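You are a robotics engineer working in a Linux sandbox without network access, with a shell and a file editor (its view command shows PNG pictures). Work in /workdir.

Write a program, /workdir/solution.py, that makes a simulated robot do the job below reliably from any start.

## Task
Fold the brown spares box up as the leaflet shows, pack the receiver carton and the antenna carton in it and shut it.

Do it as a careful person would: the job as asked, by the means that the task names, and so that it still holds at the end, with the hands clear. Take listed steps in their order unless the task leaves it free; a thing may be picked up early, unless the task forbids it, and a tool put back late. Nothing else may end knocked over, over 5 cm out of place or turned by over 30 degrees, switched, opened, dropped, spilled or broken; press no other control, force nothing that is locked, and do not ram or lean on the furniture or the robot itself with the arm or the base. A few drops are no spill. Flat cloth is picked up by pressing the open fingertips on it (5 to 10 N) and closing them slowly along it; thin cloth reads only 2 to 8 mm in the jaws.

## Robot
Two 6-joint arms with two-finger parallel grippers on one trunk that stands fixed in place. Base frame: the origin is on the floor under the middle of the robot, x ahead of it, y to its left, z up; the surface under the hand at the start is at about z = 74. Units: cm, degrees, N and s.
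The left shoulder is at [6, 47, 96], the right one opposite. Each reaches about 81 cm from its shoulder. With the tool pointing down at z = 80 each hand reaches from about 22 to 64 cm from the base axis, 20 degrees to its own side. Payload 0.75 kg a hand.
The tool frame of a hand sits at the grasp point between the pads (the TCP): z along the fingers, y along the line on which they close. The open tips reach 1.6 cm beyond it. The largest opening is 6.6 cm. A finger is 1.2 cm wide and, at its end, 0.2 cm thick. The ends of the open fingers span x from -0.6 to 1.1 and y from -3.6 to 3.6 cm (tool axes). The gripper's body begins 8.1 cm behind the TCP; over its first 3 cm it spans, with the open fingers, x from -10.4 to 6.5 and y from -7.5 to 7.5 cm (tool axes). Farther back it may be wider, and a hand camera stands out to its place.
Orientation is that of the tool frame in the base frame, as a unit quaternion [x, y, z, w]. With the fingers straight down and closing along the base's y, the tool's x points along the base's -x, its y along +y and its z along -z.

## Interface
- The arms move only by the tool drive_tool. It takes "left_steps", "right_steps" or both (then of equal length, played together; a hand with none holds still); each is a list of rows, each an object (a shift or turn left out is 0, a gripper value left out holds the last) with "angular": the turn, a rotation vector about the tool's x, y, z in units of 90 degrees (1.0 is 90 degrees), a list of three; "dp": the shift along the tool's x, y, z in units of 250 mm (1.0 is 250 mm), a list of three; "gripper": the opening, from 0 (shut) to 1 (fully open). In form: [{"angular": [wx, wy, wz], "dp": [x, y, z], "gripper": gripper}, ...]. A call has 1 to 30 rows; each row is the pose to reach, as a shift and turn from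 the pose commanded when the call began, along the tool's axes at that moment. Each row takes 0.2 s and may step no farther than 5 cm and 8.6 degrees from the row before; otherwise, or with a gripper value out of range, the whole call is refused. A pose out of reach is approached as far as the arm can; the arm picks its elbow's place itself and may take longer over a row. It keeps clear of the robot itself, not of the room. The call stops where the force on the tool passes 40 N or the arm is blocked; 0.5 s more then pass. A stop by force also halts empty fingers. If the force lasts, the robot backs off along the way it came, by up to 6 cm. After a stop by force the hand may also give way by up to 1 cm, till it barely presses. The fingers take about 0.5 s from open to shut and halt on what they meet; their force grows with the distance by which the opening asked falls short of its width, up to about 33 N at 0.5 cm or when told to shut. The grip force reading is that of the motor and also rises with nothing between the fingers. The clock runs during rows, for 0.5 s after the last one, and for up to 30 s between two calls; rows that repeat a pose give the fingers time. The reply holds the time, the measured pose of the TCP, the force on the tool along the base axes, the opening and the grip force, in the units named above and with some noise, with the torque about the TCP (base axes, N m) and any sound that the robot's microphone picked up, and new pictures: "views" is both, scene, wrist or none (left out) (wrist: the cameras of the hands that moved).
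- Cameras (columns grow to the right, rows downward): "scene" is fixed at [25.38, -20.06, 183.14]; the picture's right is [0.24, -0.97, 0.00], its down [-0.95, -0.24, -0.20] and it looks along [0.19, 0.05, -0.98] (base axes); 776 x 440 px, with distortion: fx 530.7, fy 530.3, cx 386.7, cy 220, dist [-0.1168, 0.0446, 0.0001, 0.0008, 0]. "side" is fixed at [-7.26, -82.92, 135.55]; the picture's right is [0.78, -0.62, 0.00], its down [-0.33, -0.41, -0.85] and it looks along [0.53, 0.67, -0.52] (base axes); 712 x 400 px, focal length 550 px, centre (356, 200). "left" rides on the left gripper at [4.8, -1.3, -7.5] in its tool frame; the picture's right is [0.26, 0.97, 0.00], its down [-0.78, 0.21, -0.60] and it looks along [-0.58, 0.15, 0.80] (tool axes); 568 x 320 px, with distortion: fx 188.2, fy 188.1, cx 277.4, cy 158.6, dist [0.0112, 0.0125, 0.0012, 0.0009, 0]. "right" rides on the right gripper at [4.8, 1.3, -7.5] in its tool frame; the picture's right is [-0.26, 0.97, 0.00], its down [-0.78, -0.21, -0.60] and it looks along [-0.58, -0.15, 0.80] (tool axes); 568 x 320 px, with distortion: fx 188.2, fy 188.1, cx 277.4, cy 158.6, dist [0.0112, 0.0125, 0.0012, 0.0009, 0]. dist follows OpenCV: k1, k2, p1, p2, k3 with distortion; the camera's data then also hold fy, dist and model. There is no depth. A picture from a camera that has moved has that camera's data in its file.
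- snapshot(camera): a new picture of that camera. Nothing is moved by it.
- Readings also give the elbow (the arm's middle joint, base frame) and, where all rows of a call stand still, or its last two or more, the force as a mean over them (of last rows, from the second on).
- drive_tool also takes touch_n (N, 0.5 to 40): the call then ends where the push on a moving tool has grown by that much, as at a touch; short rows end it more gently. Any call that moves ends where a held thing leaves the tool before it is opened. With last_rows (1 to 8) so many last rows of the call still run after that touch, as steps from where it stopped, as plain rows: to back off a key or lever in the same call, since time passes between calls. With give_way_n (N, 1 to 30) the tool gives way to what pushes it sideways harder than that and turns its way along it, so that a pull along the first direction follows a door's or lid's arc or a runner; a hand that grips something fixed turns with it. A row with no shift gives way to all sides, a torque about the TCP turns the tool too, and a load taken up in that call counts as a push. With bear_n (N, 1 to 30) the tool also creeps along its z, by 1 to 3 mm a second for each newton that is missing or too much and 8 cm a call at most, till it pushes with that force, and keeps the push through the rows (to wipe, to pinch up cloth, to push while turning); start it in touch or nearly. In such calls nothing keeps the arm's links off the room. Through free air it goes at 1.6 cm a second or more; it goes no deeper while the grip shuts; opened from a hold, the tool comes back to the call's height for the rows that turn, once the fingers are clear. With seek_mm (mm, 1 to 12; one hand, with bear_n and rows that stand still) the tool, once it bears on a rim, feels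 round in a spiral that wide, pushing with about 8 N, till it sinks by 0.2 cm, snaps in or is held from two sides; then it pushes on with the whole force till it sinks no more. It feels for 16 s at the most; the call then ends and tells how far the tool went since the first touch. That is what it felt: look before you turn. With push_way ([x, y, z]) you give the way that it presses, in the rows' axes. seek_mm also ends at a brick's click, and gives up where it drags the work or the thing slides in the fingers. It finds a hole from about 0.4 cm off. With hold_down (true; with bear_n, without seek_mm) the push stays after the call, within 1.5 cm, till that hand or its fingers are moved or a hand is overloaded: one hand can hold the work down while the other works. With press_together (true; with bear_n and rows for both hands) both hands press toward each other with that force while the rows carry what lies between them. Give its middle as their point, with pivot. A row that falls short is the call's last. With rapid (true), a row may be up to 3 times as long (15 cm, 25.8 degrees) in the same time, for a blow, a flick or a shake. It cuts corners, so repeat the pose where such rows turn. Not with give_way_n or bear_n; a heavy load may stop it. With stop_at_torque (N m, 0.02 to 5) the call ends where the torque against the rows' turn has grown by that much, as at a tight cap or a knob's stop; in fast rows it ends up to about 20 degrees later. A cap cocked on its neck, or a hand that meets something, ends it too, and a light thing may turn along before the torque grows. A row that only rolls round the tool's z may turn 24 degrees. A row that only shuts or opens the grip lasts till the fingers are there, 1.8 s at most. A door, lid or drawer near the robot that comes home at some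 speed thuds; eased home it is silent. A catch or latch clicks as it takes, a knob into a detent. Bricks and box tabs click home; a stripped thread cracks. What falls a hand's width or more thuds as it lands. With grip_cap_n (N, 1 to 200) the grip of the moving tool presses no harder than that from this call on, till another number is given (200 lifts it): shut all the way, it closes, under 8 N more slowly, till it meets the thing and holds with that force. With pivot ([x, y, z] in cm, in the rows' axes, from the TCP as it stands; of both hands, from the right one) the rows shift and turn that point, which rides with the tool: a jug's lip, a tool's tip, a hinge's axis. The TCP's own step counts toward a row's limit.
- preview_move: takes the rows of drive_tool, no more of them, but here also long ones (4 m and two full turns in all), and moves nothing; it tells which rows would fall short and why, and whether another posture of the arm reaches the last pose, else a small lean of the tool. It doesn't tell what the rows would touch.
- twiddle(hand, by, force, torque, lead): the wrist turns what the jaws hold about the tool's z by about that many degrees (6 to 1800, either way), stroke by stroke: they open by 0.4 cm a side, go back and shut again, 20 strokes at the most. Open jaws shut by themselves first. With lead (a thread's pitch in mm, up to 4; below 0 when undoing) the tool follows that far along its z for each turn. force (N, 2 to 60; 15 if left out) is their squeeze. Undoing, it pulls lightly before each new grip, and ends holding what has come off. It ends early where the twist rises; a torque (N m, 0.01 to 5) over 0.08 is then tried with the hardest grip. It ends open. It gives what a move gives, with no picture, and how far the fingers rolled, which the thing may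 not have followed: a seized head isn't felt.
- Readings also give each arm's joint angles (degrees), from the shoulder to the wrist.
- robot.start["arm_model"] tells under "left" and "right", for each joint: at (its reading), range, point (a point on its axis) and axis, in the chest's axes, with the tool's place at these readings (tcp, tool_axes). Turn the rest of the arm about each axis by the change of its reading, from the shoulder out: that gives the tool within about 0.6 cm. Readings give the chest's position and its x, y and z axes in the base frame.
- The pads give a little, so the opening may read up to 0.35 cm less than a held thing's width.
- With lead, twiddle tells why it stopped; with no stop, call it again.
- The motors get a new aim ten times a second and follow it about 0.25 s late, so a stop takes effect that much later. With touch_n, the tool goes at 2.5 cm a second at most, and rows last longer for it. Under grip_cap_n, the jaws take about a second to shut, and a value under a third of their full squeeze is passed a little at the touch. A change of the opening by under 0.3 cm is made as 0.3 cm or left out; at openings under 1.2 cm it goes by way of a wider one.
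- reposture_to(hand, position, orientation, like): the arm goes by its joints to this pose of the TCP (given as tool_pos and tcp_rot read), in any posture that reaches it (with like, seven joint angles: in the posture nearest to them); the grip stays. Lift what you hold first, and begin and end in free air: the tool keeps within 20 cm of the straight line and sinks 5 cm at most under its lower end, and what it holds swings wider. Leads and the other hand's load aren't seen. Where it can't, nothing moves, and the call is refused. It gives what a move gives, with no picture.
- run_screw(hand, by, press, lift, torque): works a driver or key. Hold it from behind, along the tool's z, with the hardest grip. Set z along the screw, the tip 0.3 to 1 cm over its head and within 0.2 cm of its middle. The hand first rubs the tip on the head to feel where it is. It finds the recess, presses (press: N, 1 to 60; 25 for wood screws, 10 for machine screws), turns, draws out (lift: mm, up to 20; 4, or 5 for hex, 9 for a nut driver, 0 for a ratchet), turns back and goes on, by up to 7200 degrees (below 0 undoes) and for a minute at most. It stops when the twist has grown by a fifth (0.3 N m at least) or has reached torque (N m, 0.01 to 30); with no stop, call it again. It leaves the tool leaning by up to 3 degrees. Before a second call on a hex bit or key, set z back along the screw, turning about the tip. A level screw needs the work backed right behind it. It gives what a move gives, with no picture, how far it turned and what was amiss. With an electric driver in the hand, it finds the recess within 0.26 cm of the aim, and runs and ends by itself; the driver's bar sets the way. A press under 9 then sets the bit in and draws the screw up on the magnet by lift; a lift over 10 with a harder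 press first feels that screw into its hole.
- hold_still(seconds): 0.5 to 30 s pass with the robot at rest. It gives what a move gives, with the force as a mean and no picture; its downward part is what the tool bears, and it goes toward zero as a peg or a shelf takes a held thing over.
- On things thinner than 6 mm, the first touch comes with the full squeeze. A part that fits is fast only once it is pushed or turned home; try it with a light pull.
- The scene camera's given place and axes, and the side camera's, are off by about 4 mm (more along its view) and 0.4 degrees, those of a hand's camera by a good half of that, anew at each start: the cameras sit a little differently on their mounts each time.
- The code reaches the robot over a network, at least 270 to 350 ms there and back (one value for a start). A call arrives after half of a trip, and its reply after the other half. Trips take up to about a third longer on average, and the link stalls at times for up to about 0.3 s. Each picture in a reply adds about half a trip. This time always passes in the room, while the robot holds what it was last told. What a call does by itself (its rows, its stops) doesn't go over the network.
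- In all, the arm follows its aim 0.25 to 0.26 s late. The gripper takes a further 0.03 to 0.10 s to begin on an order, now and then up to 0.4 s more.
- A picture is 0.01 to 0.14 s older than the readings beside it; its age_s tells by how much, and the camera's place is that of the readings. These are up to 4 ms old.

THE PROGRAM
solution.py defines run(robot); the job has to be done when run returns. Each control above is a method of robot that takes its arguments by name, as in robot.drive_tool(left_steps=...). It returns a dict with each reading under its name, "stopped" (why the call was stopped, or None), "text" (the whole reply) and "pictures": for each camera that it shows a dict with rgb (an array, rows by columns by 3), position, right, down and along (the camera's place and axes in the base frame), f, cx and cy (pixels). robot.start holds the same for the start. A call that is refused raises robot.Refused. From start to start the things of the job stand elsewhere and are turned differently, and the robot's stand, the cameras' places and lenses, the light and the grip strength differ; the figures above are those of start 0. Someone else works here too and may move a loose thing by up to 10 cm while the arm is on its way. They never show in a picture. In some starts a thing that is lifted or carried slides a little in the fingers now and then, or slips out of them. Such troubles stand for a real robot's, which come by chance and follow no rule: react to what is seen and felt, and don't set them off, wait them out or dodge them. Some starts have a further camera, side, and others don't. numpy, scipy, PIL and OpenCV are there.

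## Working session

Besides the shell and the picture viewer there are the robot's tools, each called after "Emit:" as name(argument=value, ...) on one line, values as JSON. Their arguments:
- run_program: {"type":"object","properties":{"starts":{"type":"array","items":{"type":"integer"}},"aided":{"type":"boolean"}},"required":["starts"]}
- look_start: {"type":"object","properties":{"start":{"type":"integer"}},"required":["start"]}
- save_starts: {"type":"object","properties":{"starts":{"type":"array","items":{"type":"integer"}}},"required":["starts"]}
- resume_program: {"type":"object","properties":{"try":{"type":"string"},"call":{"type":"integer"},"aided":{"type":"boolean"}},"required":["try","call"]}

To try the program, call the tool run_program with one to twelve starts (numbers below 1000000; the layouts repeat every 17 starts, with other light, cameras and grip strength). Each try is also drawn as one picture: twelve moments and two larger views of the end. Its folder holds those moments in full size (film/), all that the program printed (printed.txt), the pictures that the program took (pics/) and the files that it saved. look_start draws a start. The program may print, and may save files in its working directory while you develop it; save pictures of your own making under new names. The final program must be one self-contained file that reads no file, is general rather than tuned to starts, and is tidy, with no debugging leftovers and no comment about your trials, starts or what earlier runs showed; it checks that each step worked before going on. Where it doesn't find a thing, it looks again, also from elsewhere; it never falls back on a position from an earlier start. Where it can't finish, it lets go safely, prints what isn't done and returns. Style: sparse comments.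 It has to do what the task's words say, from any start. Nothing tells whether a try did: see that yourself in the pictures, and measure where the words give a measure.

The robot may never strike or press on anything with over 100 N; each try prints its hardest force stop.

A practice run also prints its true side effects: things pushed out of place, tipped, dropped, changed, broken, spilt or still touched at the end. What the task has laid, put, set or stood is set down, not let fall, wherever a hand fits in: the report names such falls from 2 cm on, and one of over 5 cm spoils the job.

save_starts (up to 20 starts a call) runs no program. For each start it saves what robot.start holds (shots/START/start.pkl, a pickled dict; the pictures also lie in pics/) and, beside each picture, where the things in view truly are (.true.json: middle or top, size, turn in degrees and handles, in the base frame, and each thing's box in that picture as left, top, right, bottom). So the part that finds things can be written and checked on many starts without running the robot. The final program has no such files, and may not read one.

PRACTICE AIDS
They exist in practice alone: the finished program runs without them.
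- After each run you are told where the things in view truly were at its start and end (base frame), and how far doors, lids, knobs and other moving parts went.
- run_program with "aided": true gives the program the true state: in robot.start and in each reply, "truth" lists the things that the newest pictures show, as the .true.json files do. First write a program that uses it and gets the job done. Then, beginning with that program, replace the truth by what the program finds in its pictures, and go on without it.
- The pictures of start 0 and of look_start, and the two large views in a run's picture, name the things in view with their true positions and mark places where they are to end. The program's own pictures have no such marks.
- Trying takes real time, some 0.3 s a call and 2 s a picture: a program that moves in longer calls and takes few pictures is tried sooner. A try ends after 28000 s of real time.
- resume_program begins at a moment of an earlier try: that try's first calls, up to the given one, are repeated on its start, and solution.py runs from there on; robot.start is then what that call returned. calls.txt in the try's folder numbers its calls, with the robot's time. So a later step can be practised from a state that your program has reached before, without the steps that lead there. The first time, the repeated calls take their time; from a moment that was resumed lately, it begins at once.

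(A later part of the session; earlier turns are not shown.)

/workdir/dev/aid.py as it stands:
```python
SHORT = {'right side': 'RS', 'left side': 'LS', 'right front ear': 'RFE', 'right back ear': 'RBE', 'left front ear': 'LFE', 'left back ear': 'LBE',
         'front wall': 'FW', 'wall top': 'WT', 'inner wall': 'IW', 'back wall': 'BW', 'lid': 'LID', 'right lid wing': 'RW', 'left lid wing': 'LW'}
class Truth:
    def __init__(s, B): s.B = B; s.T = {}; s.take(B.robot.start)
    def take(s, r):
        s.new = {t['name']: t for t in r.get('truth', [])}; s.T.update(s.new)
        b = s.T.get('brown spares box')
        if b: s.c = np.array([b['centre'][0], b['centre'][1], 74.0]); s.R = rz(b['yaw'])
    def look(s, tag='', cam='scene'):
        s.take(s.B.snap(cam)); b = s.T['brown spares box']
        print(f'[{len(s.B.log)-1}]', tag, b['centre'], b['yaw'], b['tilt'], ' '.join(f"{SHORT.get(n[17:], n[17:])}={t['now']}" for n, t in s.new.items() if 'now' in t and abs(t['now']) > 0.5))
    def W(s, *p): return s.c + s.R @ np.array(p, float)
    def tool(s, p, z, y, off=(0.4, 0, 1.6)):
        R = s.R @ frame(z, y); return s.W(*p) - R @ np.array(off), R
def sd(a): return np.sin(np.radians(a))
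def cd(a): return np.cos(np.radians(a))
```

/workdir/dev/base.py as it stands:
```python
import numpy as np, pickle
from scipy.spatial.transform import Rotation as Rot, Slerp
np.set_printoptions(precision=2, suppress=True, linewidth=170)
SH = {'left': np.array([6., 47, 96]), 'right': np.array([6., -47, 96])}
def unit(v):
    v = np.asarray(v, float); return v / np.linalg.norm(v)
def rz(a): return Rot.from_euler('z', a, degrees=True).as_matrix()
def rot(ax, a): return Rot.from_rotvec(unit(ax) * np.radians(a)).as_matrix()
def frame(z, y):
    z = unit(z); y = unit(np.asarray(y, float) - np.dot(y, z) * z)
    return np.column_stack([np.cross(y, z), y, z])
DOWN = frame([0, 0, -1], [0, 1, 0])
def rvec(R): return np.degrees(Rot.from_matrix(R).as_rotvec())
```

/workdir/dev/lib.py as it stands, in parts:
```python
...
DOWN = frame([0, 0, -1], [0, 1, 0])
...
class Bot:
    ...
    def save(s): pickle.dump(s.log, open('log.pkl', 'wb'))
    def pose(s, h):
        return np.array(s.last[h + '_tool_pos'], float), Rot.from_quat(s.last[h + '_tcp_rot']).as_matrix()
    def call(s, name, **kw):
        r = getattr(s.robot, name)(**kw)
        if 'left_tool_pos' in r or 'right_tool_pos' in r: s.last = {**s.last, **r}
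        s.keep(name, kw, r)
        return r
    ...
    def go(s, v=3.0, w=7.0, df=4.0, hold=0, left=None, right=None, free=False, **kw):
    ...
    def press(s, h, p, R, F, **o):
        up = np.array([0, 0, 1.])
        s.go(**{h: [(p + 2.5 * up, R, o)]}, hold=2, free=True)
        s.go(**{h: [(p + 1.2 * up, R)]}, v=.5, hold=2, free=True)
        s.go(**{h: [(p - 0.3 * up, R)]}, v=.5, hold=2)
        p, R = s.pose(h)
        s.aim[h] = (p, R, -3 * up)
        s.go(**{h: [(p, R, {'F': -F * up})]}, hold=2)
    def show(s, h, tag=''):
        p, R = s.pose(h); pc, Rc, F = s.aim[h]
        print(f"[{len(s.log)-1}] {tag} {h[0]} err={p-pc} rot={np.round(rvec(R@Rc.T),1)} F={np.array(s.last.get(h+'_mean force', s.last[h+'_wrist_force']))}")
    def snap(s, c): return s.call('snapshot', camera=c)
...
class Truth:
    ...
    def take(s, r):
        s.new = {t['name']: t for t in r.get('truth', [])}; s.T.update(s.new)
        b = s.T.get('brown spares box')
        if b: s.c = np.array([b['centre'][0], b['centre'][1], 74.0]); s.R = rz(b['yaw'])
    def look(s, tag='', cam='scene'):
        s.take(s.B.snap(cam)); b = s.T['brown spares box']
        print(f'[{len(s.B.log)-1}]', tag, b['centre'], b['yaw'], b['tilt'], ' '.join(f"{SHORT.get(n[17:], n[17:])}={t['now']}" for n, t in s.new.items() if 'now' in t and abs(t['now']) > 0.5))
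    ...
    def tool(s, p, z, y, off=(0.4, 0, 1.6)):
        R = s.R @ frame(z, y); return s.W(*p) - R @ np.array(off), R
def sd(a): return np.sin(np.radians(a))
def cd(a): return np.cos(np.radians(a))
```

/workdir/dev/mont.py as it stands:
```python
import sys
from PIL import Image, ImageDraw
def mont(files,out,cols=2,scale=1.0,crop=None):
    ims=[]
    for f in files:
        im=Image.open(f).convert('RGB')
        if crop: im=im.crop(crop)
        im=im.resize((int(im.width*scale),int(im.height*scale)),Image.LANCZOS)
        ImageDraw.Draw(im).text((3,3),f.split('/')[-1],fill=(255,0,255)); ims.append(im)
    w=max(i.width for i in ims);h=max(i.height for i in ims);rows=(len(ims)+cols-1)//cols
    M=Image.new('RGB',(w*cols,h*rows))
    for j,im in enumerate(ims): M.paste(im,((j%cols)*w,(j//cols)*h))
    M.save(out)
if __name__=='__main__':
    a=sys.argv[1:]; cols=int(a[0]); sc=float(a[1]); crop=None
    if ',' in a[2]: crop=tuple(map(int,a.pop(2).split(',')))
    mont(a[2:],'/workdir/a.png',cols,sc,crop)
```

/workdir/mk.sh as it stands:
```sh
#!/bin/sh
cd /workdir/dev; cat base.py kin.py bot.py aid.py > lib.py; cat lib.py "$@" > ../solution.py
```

```bash
cd /workdir/runs/005_start10; python3 ../../dev/mont.py 5 4 290,60,385,160 $(ls pics/*_right.png | sed -n 2,6p)
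```

```text
(no output)
```

View /workdir/a.png

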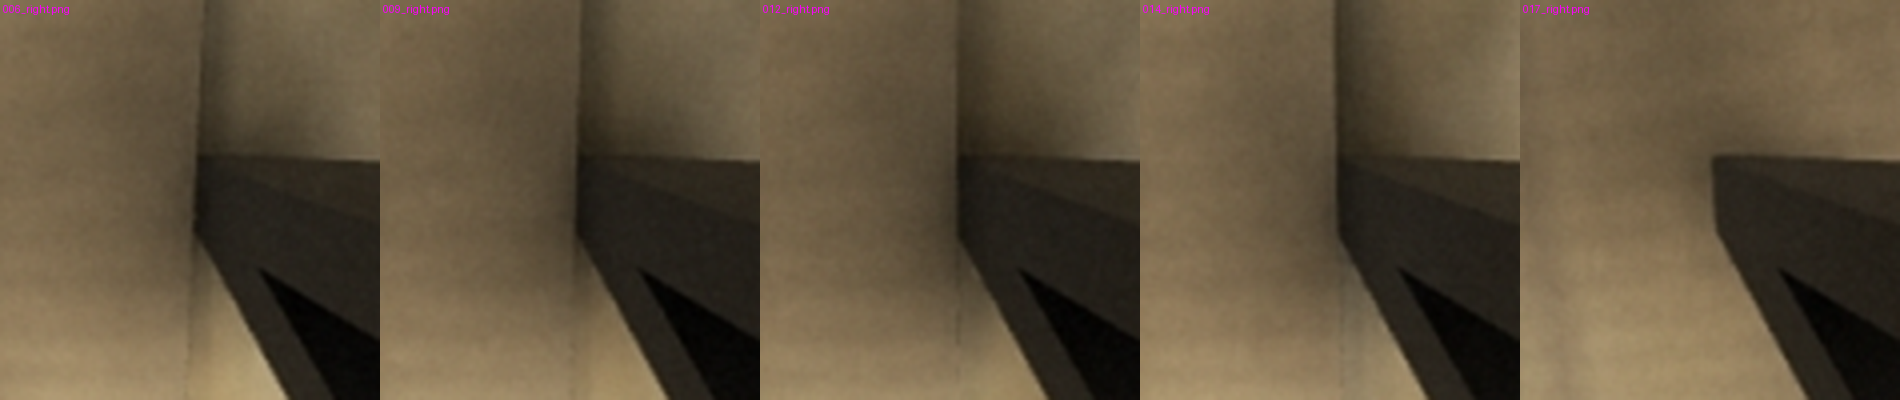

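```bash
cd /workdir
cat > dev/e2.py <<'E'
def run(robot):
    B = Bot(robot); T = Truth(B)
    ang = lambda: T.T['brown spares box right side']['now']
    try:
        hold = lambda z: T.tool((-5, -4, z), [0, sd(30), -cd(30)], [1, 0, 0])
        B.go(left=[hold(10)], right=[([30, -10, 95], DOWN)], free=True, hold=2)
        B.press('left', *hold(0.3), 20)
        t, F = 8, 9
        sc = lambda x, z: T.tool((x, 1, z), [-sd(t), 0, -cd(t)], [1, 0, 0], (0.4, 3.3, 1.6))
        for top in (30, 50, 70):
            T.take(B.snap('left'))
            B.go(right=[sc(15, 8)])
            B.press('right', *sc(15, 0), 2)
            p, R = B.pose('right'); inw = T.R @ [-1, 0, 0]
            B.go(right=[(p + inw * 1.15, R, {'F': inw * F + [0, 0, -1], 'n': 5})], hold=3)
            p, R = B.pose('right')
            def arc(a, f, r=5.7): return (p + inw * (5.7 - r * cd(a)) + [0, 0, r * sd(a)], R, {'F': f * (inw * cd(a) - [0, 0, sd(a)]), 'n': 2})
            for a in range(10, top + 1, 10):
                B.go(right=[arc(a - 5, F), arc(a, F)], hold=1); T.look(f'carry {a}', 'right')
                if ang() < 1: break
            B.go(right=[arc(a, 0), arc(a, 0, 8), sc(16, 8)]); T.look('  left alone', 'right')
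            if ang() > 4: break
        if ang() > 4:
            B.go(right=[sc(15, 8)]); B.press('right', *sc(15, 0), 2)
            B.go(right=[sc(13, 0.2), sc(12, 1.5)], v=.7); t = 0
            for a in (70, 90, 110, 130, 150):
                B.go(right=[sc(8.15 + 4.3 * cd(b), 0.3 + 4.3 * sd(b)) for b in range(30, a + 1, 20)], v=1, hold=3); T.look(f'arc {a}', 'right'); B.show('right')
                B.go(right=[sc(8.15 + 4.3 * cd(b), 0.3 + 4.3 * sd(b)) for b in range(a - 20, 25, -20)], v=1, hold=1); T.look(f'   back', 'right')
            B.call('hold_still', seconds=15); T.look('later', 'right')
    finally:
        B.save()
E
./mk.sh e2.py
```

```text
(no output)
```

Emit:
run_program(starts=[10], aided=true)

```text
start 10: the program ran to its end; ended at 81 s after 52 calls; force stops 0; side effects: spares box is still touched; picture: runs/010_start10/film.png
truly, at the start (base frame, cm): brown spares box middle [40.5, 1.8, 74.1], turned 164.0 degrees; receiver carton middle [33.3, 29.1, 74.8], turned -5.0 degrees; brown spares box inside top [40.5, 1.6, 74.3], turned 164.0 degrees; antenna carton middle [49.5, 30.0, 74.8], turned -103.0 degrees; brown spares box back wall middle [37.4, -9.3, 74.1], turned to -0.0 degrees (shut 90.0, open 0.0); brown spares box right back ear middle [26.9, -6.0, 74.1], turned to 0.0 degrees (shut 90.0, open 0.0); brown spares box right side middle [29.9, 4.8, 74.1], turned to -0.0 degrees (shut 90.0, open 0.0); brown spares box left back ear middle [48.0, -12.1, 74.1], turned to 0.0 degrees (shut 90.0, open 0.0); brown spares box left side middle [51.1, -1.3, 74.1], turned to -0.0 degrees (shut 90.0, open 0.0); brown spares box lid middle [34.3, -19.9, 74.1], turned to 0.0 degrees (shut 90.0, open 0.0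); brown spares box right lid wing middle [24.7, -17.5, 74.1], turned to 0.0 degrees (shut 90.0, open 0.0); brown spares box front wall middle [43.7, 12.8, 74.1], turned to -0.0 degrees (shut 90.0, open 0.0); brown spares box right front ear middle [33.1, 15.6, 74.1], turned to -0.0 degrees (shut 90.0, open 0.0); brown spares box wall top middle [44.6, 15.9, 74.1], turned to -0.0 degrees (shut 90.0, open 0.0); brown spares box left lid wing middle [43.8, -23.0, 74.1], turned to 0.0 degrees (shut 90.0, open 0.0); brown spares box left front ear middle [54.2, 9.5, 74.1], turned to -0.0 degrees (shut 90.0, open 0.0)
truly, at the end (base frame, cm): brown spares box middle [41.2, 1.3, 74.1], turned 167.0 degrees; receiver carton middle [33.3, 29.1, 74.8], turned -5.0 degrees; brown spares box inside top [41.2, 1.1, 74.3], turned 167.0 degrees; antenna carton middle [49.5, 30.0, 74.8], turned -103.0 degrees; brown spares box left side middle [52.0, -1.3, 74.2], turned to 0.0 degrees (shut 90.0, open 0.0); brown spares box front wall middle [43.9, 12.5, 74.1], turned to 0.0 degrees (shut 90.0, open 0.0); brown spares box left front ear middle [54.5, 9.7, 74.2], turned to 0.0 degrees (shut 90.0, open 0.0); brown spares box right side middle [30.5, 3.8, 74.2], turned to 0.1 degrees (shut 90.0, open 0.0); brown spares box wall top middle [44.6, 15.6, 74.2], turned to -0.0 degrees (shut 90.0, open 0.0); brown spares box inner wall middle [45.4, 18.6, 74.2], turned to -0.0 degrees (shut 90.0, open 0.0); brown spares box right back ear middle [27.9, -7.2, 74.2], turned to 0.0 degrees (shut 90.0, open 0.0); brown spares box right front ear middle [33.1, 14.7, 74.2], turned to 0.0 degrees (shut 90.0, open 0.0); brown spares box back wall middle [38.6, -10.0, 74.1], turned to 0.0 degrees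 (shut 90.0, open 0.0); brown spares box left back ear middle [49.4, -12.2, 74.2], turned to 0.0 degrees (shut 90.0, open 0.0); brown spares box right lid wing middle [26.3, -18.7, 74.2], turned to -0.0 degrees (shut 90.0, open 0.0); brown spares box lid middle [36.1, -20.7, 74.2], turned to -0.0 degrees (shut 90.0, open 0.0)
truly, parts that move: brown spares box back wall turns from 90 (shut) to 0 (open) degrees: -0 at the start, -0 to -0 on the way, 0 at the end; brown spares box right back ear turns from 90 (shut) to 0 (open) degrees: 0 at the start, 0 to 0 on the way, 0 at the end; brown spares box right side turns from 90 (shut) to 0 (open) degrees: -0 at the start, -0 to 13.5 on the way, 0.1 at the end; brown spares box left back ear turns from 90 (shut) to 0 (open) degrees: 0 at the start, 0 to 0 on the way, 0 at the end; brown spares box left side turns from 90 (shut) to 0 (open) degrees: -0 at the start, -0 to -0 on the way, 0 at the end; brown spares box lid turns from 90 (shut) to 0 (open) degrees: 0 at the start, 0 to 0 on the way, -0 at the end; brown spares box right lid wing turns from 90 (shut) to 0 (open) degrees: 0 at the start, 0 to 0 on the way, -0 at the end; brown spares box front wall turns from 90 (shut) to 0 (open) degrees: -0 at the start, -0 to -0 on the way, 0 at the end
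[14] carry 10 [40.9, 1.5, 74.1] 164.0 0 RS=1.7
[16] carry 20 [40.9, 1.4, 74.1] 164.0 0 RS=7.7
[18] carry 30 [41.0, 1.4, 74.1] 165.0 0 
[20]   left alone [41.0, 1.4, 74.1] 165.0 0 
[29] carry 10 [41.0, 1.4, 74.1] 165.0 0 RS=4.0
[31] carry 20 [41.0, 1.4, 74.1] 165.0 0 RS=9.2
[33] carry 30 [41.0, 1.4, 74.1] 165.0 0 
[35]   left alone [41.0, 1.4, 74.1] 165.0 0 
[44] carry 10 [41.2, 1.3, 74.1] 166.0 0 RS=2.6
[46] carry 20 [41.2, 1.3, 74.1] 166.0 0 RS=8.1
[48] carry 30 [41.2, 1.3, 74.1] 167.0 0 RS=13.5
[50] carry 40 [41.3, 1.2, 74.1] 167.0 0 
[52]   left alone [41.2, 1.3, 74.1] 167.0 0
```

```bash
cd /workdir; ls; ls dev runs; cat mk.sh
```

```text
a.png
b.png
dev
m0.png
m1.png
m2.png
mk.sh
pics
runs
shots
solution.py
start0
tab.py
dev:
aid.py
base.py
bot.py
e1.py
e2.py
e3.py
kin.py
lib.py
mont.py
rect.py
t.py
txt.py
util.py

runs:
002_start0
003_start10
004_start10
005_start10
006_start10
006_start6
007_start10
008_start4
009_start10
010_start10
#!/bin/sh
cd /workdir/dev; cat base.py kin.py bot.py aid.py > lib.py; cat lib.py "$@" > ../solution.py
```

```bash
cd /workdir; cat dev/base.py dev/kin.py dev/bot.py dev/aid.py dev/e2.py
```

```text
import numpy as np, pickle
from scipy.spatial.transform import Rotation as Rot, Slerp
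np.set_printoptions(precision=2, suppress=True, linewidth=170)
SH = {'left': np.array([6., 47, 96]), 'right': np.array([6., -47, 96])}
def unit(v):
    v = np.asarray(v, float); return v / np.linalg.norm(v)
def rz(a): return Rot.from_euler('z', a, degrees=True).as_matrix()
def rot(ax, a): return Rot.from_rotvec(unit(ax) * np.radians(a)).as_matrix()
def frame(z, y):
    z = unit(z); y = unit(np.asarray(y, float) - np.dot(y, z) * z)
    return np.column_stack([np.cross(y, z), y, z])
DOWN = frame([0, 0, -1], [0, 1, 0])
def rvec(R): return np.degrees(Rot.from_matrix(R).as_rotvec())
LIM = np.array([[-175, 175], [-104, 70], [2, 178], [-175, 175], [-105, 126], [-175, 175.]])
L1, L2, L3, BEND = 30.594, 30.0, 20.0, 11.31
def rx(a): return rot([1, 0, 0], a)
def ry(a): return rot([0, 1, 0], a)
SGN = {'left': -1, 'right': 1}
FLANGE = np.array([[0, 0, 1.], [0, 1, 0], [-1, 0, 0]])
def fk(h, q, links=False):
    s = SGN[h]; W = rz(s * q[0])
    elbow = SH[h] + W @ ry(q[1] + BEND) @ [0, 0, L1]
    F = W @ ry(q[1] + q[2] - 90); wrist = elbow + F[:, 0] * L2
    R = F @ rx(s * q[3]) @ ry(q[4]) @ rx(s * q[5]) @ FLANGE
    return (elbow, wrist) if links else (wrist + R[:, 2] * L3, R)
def ik(h, p, R):
    s = SGN[h]; d = p - R[:, 2] * L3 - SH[h]; n = np.linalg.norm(d)
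    az = np.degrees(np.arctan2(d[1], d[0])); n = min(n, L1 + L2 - 1e-6)
    a = np.degrees(np.arccos((L1 ** 2 + n * n - L2 ** 2) / (2 * L1 * n)))
    b = np.degrees(np.arccos((n * n - L1 ** 2 - L2 ** 2) / (2 * L1 * L2)))
    q1 = np.degrees(np.arctan2(np.hypot(d[0], d[1]), d[2])) - a - BEND; q2 = b + BEND
    M = (rz(az) @ ry(q1 + q2 - 90)).T @ R @ FLANGE.T
    q4 = np.degrees(np.arccos(np.clip(M[0, 0], -1, 1)))
    q3 = np.degrees(np.arctan2(M[1, 0], -M[2, 0])); q5 = np.degrees(np.arctan2(M[0, 1], M[0, 2]))
    return np.array([s * az, q1, q2, s * q3, q4, s * q5])
def jac(h, q):
    p, R = fk(h, q); J = np.zeros((6, 6))
    for j in range(6):
        d = np.zeros(6); d[j] = 0.01
        p2, R2 = fk(h, q + d)
        J[:3, j] = (p2 - p) / 100 / np.radians(0.01); J[3:, j] = rvec(R2 @ R.T) / 0.01
    return J
PLAY = np.array([.2, .52, .46, .25, .12, .2])
STIFF = np.array([73, 250, 220, 75, 95, 16.])
class Bot:
    def __init__(s, robot):
        s.robot = robot; s.last = robot.start; s.log = []
        s.cmd = {h: s.pose(h) for h in SH}
        s.aim = {h: s.pose(h) + (np.zeros(3),) for h in SH}
        s.side = {h: np.zeros(6) for h in SH}
        s.keep('start', {}, robot.start)
    def keep(s, name, args, r):
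        d = {k: v for k, v in r.items() if k != 'pictures'}
        d['cams'] = {c: {k: v for k, v in p.items() if k != 'rgb'} for c, p in (r.get('pictures') or {}).items()}
        s.log.append((name, args, d, dict(s.cmd), dict(s.aim)))
    def save(s): pickle.dump(s.log, open('log.pkl', 'wb'))
    def pose(s, h):
        return np.array(s.last[h + '_tool_pos'], float), Rot.from_quat(s.last[h + '_tcp_rot']).as_matrix()
    def call(s, name, **kw):
        r = getattr(s.robot, name)(**kw)
        if 'left_tool_pos' in r or 'right_tool_pos' in r: s.last = {**s.last, **r}
        s.keep(name, kw, r)
        return r
    def sync(s, h, p, R):
        s.cmd[h] = (np.array(p, float), R); s.aim[h] = s.cmd[h] + (np.zeros(3),); q = ik(h, *s.cmd[h])
        return s.call('reposture_to', hand=h, position=list(map(float, p)), orientation=Rot.from_matrix(R).as_quat().tolist(), like=np.insert(q, 2, 0).tolist())
    def dense(s, h, way, v, w, df):
        p0, R0, F0 = s.aim[h]; out = []
        for p, R, *more in way:
            o = more[0] if more else {}
            p = np.asarray(p, float); rv = rvec(R0.T @ R); F = np.asarray(o.get('F', (0, 0, 0)), float)
            n = o.get('n') or max(1, int(np.ceil(max(np.linalg.norm(p - p0) / o.get('v', v), np.linalg.norm(rv) / w, np.linalg.norm(F - F0) / df))))
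            for i in range(1, n + 1):
                out.append((p0 + (p - p0) * i / n, R0 @ Rot.from_rotvec(np.radians(rv) * i / n).as_matrix(), F0 + (F - F0) * i / n, o.get('g')))
            p0, R0, F0 = p, R, F
        return out
    def order(s, h, p, R, F):
        p0, R0, F0 = s.aim[h]; q0 = ik(h, p0, R0); q = ik(h, p, R); J = jac(h, q)[:3]
        dq = q - q0; dt = J.T @ (F - F0)
        s.side[h] = np.clip(s.side[h] + dq / 0.15 + np.degrees(dt / STIFF) / 0.3 * (np.abs(dq) < 0.1), -1, 1)
        s.aim[h] = (p, R, F)
        return fk(h, q + PLAY * s.side[h] + np.degrees(J.T @ F / STIFF))
    def go(s, v=3.0, w=7.0, df=4.0, hold=0, left=None, right=None, free=False, **kw):
        P = {h: s.dense(h, way, v, w, df) for h, way in (('left', left), ('right', right)) if way}
        n = max(len(x) for x in P.values()) + hold
        for h in P: P[h] += [P[h][-1]] * (n - len(P[h]))
        views = kw.pop('views', None)
        for k in range(0, n, 24):
            args = dict(kw)
            if views and k + 24 >= n: args['views'] = views
            for h in P:
                p0, R0 = s.cmd[h]; rows = []
                for p, R, F, g in P[h][k:k + 24]:
                    p, R = s.order(h, p, R, F)
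                    row = {'dp': (R0.T @ (p - p0) / 25).tolist(), 'angular': (rvec(R0.T @ R) / 90).tolist()}
                    if g is not None: row['gripper'] = float(g)
                    rows.append(row)
                args[h + '_steps'] = rows; s.cmd[h] = (p, R)
            r = s.call('drive_tool', **args)
            odd = [l for l in r['text'].split('\n') if 'reach' in l or 'sound' in l or 'heard' in l]
            if odd: print('  NOTE', odd)
            if r['stopped']:
                print('  STOP', r['stopped'][:80])
                for h in P: s.cmd[h] = s.pose(h); s.aim[h] = s.cmd[h] + (np.zeros(3),)
                return r
        for h in P:
            if free is True or free == h:
                s.cmd[h] = fk(h, ik(h, *s.cmd[h]) + 0.8 * (ik(h, *s.pose(h)) - ik(h, *s.aim[h][:2])))
        return r
    def press(s, h, p, R, F, **o):
        up = np.array([0, 0, 1.])
        s.go(**{h: [(p + 2.5 * up, R, o)]}, hold=2, free=True)
        s.go(**{h: [(p + 1.2 * up, R)]}, v=.5, hold=2, free=True)
        s.go(**{h: [(p - 0.3 * up, R)]}, v=.5, hold=2)
        p, R = s.pose(h)
        s.aim[h] = (p, R, -3 * up)
        s.go(**{h: [(p, R, {'F': -F * up})]}, hold=2)
    def show(s, h, tag=''):
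        p, R = s.pose(h); pc, Rc, F = s.aim[h]
        print(f"[{len(s.log)-1}] {tag} {h[0]} err={p-pc} rot={np.round(rvec(R@Rc.T),1)} F={np.array(s.last.get(h+'_mean force', s.last[h+'_wrist_force']))}")
    def snap(s, c): return s.call('snapshot', camera=c)
SHORT = {'right side': 'RS', 'left side': 'LS', 'right front ear': 'RFE', 'right back ear': 'RBE', 'left front ear': 'LFE', 'left back ear': 'LBE',
         'front wall': 'FW', 'wall top': 'WT', 'inner wall': 'IW', 'back wall': 'BW', 'lid': 'LID', 'right lid wing': 'RW', 'left lid wing': 'LW'}
class Truth:
    def __init__(s, B): s.B = B; s.T = {}; s.take(B.robot.start)
    def take(s, r):
        s.new = {t['name']: t for t in r.get('truth', [])}; s.T.update(s.new)
        b = s.T.get('brown spares box')
        if b: s.c = np.array([b['centre'][0], b['centre'][1], 74.0]); s.R = rz(b['yaw'])
    def look(s, tag='', cam='scene'):
        s.take(s.B.snap(cam)); b = s.T['brown spares box']
        print(f'[{len(s.B.log)-1}]', tag, b['centre'], b['yaw'], b['tilt'], ' '.join(f"{SHORT.get(n[17:], n[17:])}={t['now']}" for n, t in s.new.items() if 'now' in t and abs(t['now']) > 0.5))
    def W(s, *p): return s.c + s.R @ np.array(p, float)
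    def tool(s, p, z, y, off=(0.4, 0, 1.6)):
        R = s.R @ frame(z, y); return s.W(*p) - R @ np.array(off), R
def sd(a): return np.sin(np.radians(a))
def cd(a): return np.cos(np.radians(a))
def run(robot):
    B = Bot(robot); T = Truth(B)
    ang = lambda: T.T['brown spares box right side']['now']
    try:
        hold = lambda z: T.tool((-5, -4, z), [0, sd(30), -cd(30)], [1, 0, 0])
        B.go(left=[hold(10)], right=[([30, -10, 95], DOWN)], free=True, hold=2)
        B.press('left', *hold(0.3), 20)
        t, F = 8, 9
        sc = lambda x, z: T.tool((x, 1, z), [-sd(t), 0, -cd(t)], [1, 0, 0], (0.4, 3.3, 1.6))
        for top in (30, 50, 70):
            T.take(B.snap('left'))
            B.go(right=[sc(15, 8)])
            B.press('right', *sc(15, 0), 2)
            p, R = B.pose('right'); inw = T.R @ [-1, 0, 0]
            B.go(right=[(p + inw * 1.15, R, {'F': inw * F + [0, 0, -1], 'n': 5})], hold=3)
            p, R = B.pose('right')
            def arc(a, f, r=5.7): return (p + inw * (5.7 - r * cd(a)) + [0, 0, r * sd(a)], R, {'F': f * (inw * cd(a) - [0, 0, sd(a)]), 'n': 2})
            for a in range(10, top + 1, 10):
                B.go(right=[arc(a - 5, F), arc(a, F)], hold=1); T.look(f'carry {a}', 'right')
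                if ang() < 1: break
            B.go(right=[arc(a, 0), arc(a, 0, 8), sc(16, 8)]); T.look('  left alone', 'right')
            if ang() > 4: break
        if ang() > 4:
            B.go(right=[sc(15, 8)]); B.press('right', *sc(15, 0), 2)
            B.go(right=[sc(13, 0.2), sc(12, 1.5)], v=.7); t = 0
            for a in (70, 90, 110, 130, 150):
                B.go(right=[sc(8.15 + 4.3 * cd(b), 0.3 + 4.3 * sd(b)) for b in range(30, a + 1, 20)], v=1, hold=3); T.look(f'arc {a}', 'right'); B.show('right')
                B.go(right=[sc(8.15 + 4.3 * cd(b), 0.3 + 4.3 * sd(b)) for b in range(a - 20, 25, -20)], v=1, hold=1); T.look(f'   back', 'right')
            B.call('hold_still', seconds=15); T.look('later', 'right')
    finally:
        B.save()
```

View /workdir/start0/pics/000_side.png

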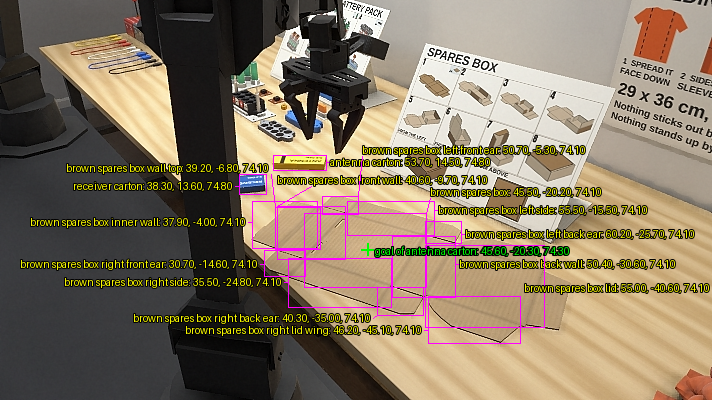

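View /workdir/shots/10/pics/000_scene.png

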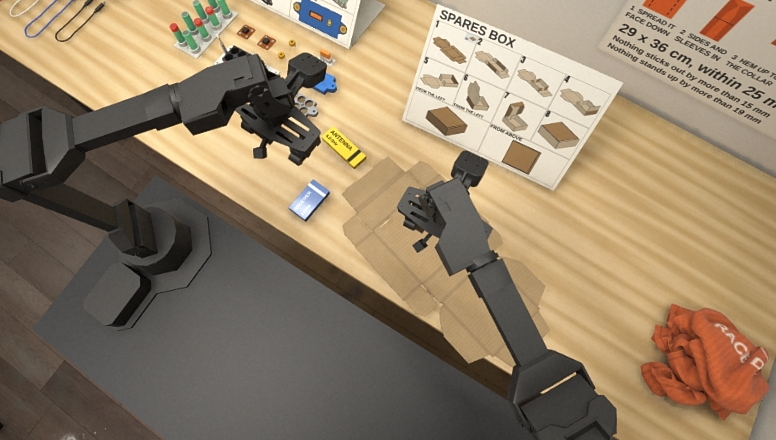

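```bash
cd /workdir; ls runs/010_start10 runs/010_start10/pics runs/010_start10/film; cat runs/010_start10/printed.txt; cat shots/10/pics/000_scene.true.json | head -c 5000
```

```text
runs/010_start10:
calls.txt
film
film.png
log.pkl
pics
printed.txt
solution.py

runs/010_start10/film:
00_0s.png
01_5s.png
02_17s.png
03_22s.png
04_29s.png
05_35s.png
06_47s.png
07_53s.png
08_60s.png
09_65s.png
10_77s.png
11_81s.png

runs/010_start10/pics:
000_left.json
000_left.png
000_right.json
000_right.png
000_scene.json
000_scene.png
000_side.json
000_side.png
008_left.json
008_left.png
018_right.json
018_right.png
021_right.json
021_right.png
023_right.json
023_right.png
026_right.json
026_right.png
027_left.json
027_left.png
037_right.json
037_right.png
039_right.json
039_right.png
042_right.json
042_right.png
044_right.json
044_right.png
045_left.json
045_left.png
055_right.json
055_right.png
058_right.json
058_right.png
060_right.json
060_right.png
063_right.json
063_right.png
065_right.json
065_right.png
[14] carry 10 [40.9, 1.5, 74.1] 164.0 0 RS=1.7
[16] carry 20 [40.9, 1.4, 74.1] 164.0 0 RS=7.7
[18] carry 30 [41.0, 1.4, 74.1] 165.0 0 
[20]   left alone [41.0, 1.4, 74.1] 165.0 0 
[29] carry 10 [41.0, 1.4, 74.1] 165.0 0 RS=4.0
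[31] carry 20 [41.0, 1.4, 74.1] 165.0 0 RS=9.2
[33] carry 30 [41.0, 1.4, 74.1] 165.0 0 
[35]   left alone [41.0, 1.4, 74.1] 165.0 0 
[44] carry 10 [41.2, 1.3, 74.1] 166.0 0 RS=2.6
[46] carry 20 [41.2, 1.3, 74.1] 166.0 0 RS=8.1
[48] carry 30 [41.2, 1.3, 74.1] 167.0 0 RS=13.5
[50] carry 40 [41.3, 1.2, 74.1] 167.0 0 
[52]   left alone [41.2, 1.3, 74.1] 167.0 0 
{"time_s": 0.0, "things": [{"name": "brown spares box", "centre": [40.5, 1.8, 74.1], "size": [16.3, 17.3, 0.3], "yaw": 164.0, "tilt": 0, "foot_top_z": [74.0, 74.3], "box": [372, 188, 443, 285]}, {"name": "receiver carton", "centre": [33.3, 29.1, 74.8], "size": [9.2, 5.2, 1.6], "yaw": -5.0, "tilt": 0, "foot_top_z": [74.0, 75.6], "box": [288, 179, 330, 222]}, {"name": "brown spares box inside", "top": [40.5, 1.6, 74.3], "size": [13.6, 13.6], "yaw": 164.0}, {"name": "antenna carton", "centre": [49.5, 30.0, 74.8], "size": [12.0, 4.2, 1.6], "yaw": -103.0, "tilt": 0, "foot_top_z": [74.0, 75.6], "box": [321, 126, 366, 170]}, {"name": "brown spares box back wall", "centre": [37.4, -9.3, 74.1], "moves": "turns", "axis": [-0.96, 0.28, 0.0], "pivot": [38.1, -6.6, 74.1], "now": -0.0, "shut_open": [90.0, 0.0], "box": [422, 265, 471, 304]}, {"name": "brown spares box right back ear", "centre": [26.9, -6.0, 74.1], "handles": [[26.6, -8.3, 74.1]], "moves": "turns", "axis": [-0.96, 0.28, 0.0], "pivot": [27.6, -3.2, 74.1], "now": 0.0, "shut_open": [90.0, 0.0], "box": [404, 285, 439, 317]}, {"name": "brown spares box right side", "centre": [29.9, 4.8, 74.1], "moves": "turns", "axis": [0.28, 0.96, 0.0], "pivot": [32.7, 4.0, 74.1], "now": -0.0, "shut_open": [90.0, 0.0], "box": [355, 231, 421, 300]}, {"name": "brown spares box left back ear", "centre": [48.0, -12.1, 74.1], "handles": [[46.3, -14.0, 74.1]], "moves": "turns", "axis": [-0.96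, 0.28, 0.0], "pivot": [48.9, -9.3, 74.1], "now": 0.0, "shut_open": [90.0, 0.0], "box": [487, 223, 503, 251]}, {"name": "brown spares box left side", "centre": [51.1, -1.3, 74.1], "moves": "turns", "axis": [-0.28, -0.96, 0.0], "pivot": [48.4, -0.5, 74.1], "now": -0.0, "shut_open": [90.0, 0.0], "box": [423, 174, 489, 223]}, {"name": "brown spares box lid", "centre": [34.3, -19.9, 74.1], "moves": "turns", "axis": [-0.96, 0.28, 0.0], "pivot": [36.6, -12.0, 74.1], "now": 0.0, "shut_open": [90.0, 0.0], "box": [441, 276, 540, 357]}, {"name": "brown spares box right lid wing", "centre": [24.7, -17.5, 74.1], "handles": [[22.5, -18.3, 74.1]], "moves": "turns", "axis": [0.28, 0.96, 0.0], "pivot": [26.9, -17.8, 74.1], "now": 0.0, "shut_open": [90.0, 0.0], "box": [439, 303, 492, 364]}, {"name": "brown spares box front wall", "centre": [43.7, 12.8, 74.1], "moves": "turns", "axis": [0.96, -0.28, 0.0], "pivot": [42.9, 10.1, 74.1], "now": -0.0, "shut_open": [90.0, 0.0], "box": [355, 171, 422, 230]}, {"name": "brown spares box right front ear", "centre": [33.1, 15.6, 74.1], "handles": [[34.1, 17.7, 74.1]], "moves": "turns", "axis": [0.96, -0.28, 0.0], "pivot": [32.2, 12.8, 74.1], "now": -0.0, "shut_open": [90.0, 0.0], "box": [342, 215, 372, 246]}, {"name": "brown spares box wall top", "centre": [44.6, 15.9, 74.1], "moves": "turns", "axis": [0.96, -0.28, 0.0], "pivot": [44.5, 15.6, 74.1], "now": -0.0, "shut_open": [90.0, 0.0], "box": [355, 171, 405, 212]}, {"name": "brown spares box left lid wing", "centre": [43.8, -23.0, 74.1], "handles": [[45.2, -24.8, 74.1]], "moves": "turns", "axis": [-0.28, -0.96, 0.0], "pivot": [41.7, -22.0, 74.1], "now": 0.0, "shut_open": [90.0, 0.0], "box": [497, 256, 546, 307]}, {"name": "brown spares box left front ear", "centre": [54.2, 9.5, 74.1], "handles": [[53.8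, 12.0, 74.1]], "moves": "turns", "axis": [0.96, -0.28, 0.0], "pivot": [53.5, 6.7, 74.1], "now": -0.0, "shut_open": [90.0, 0.0], "box": [408, 161, 440, 187]}]}
```

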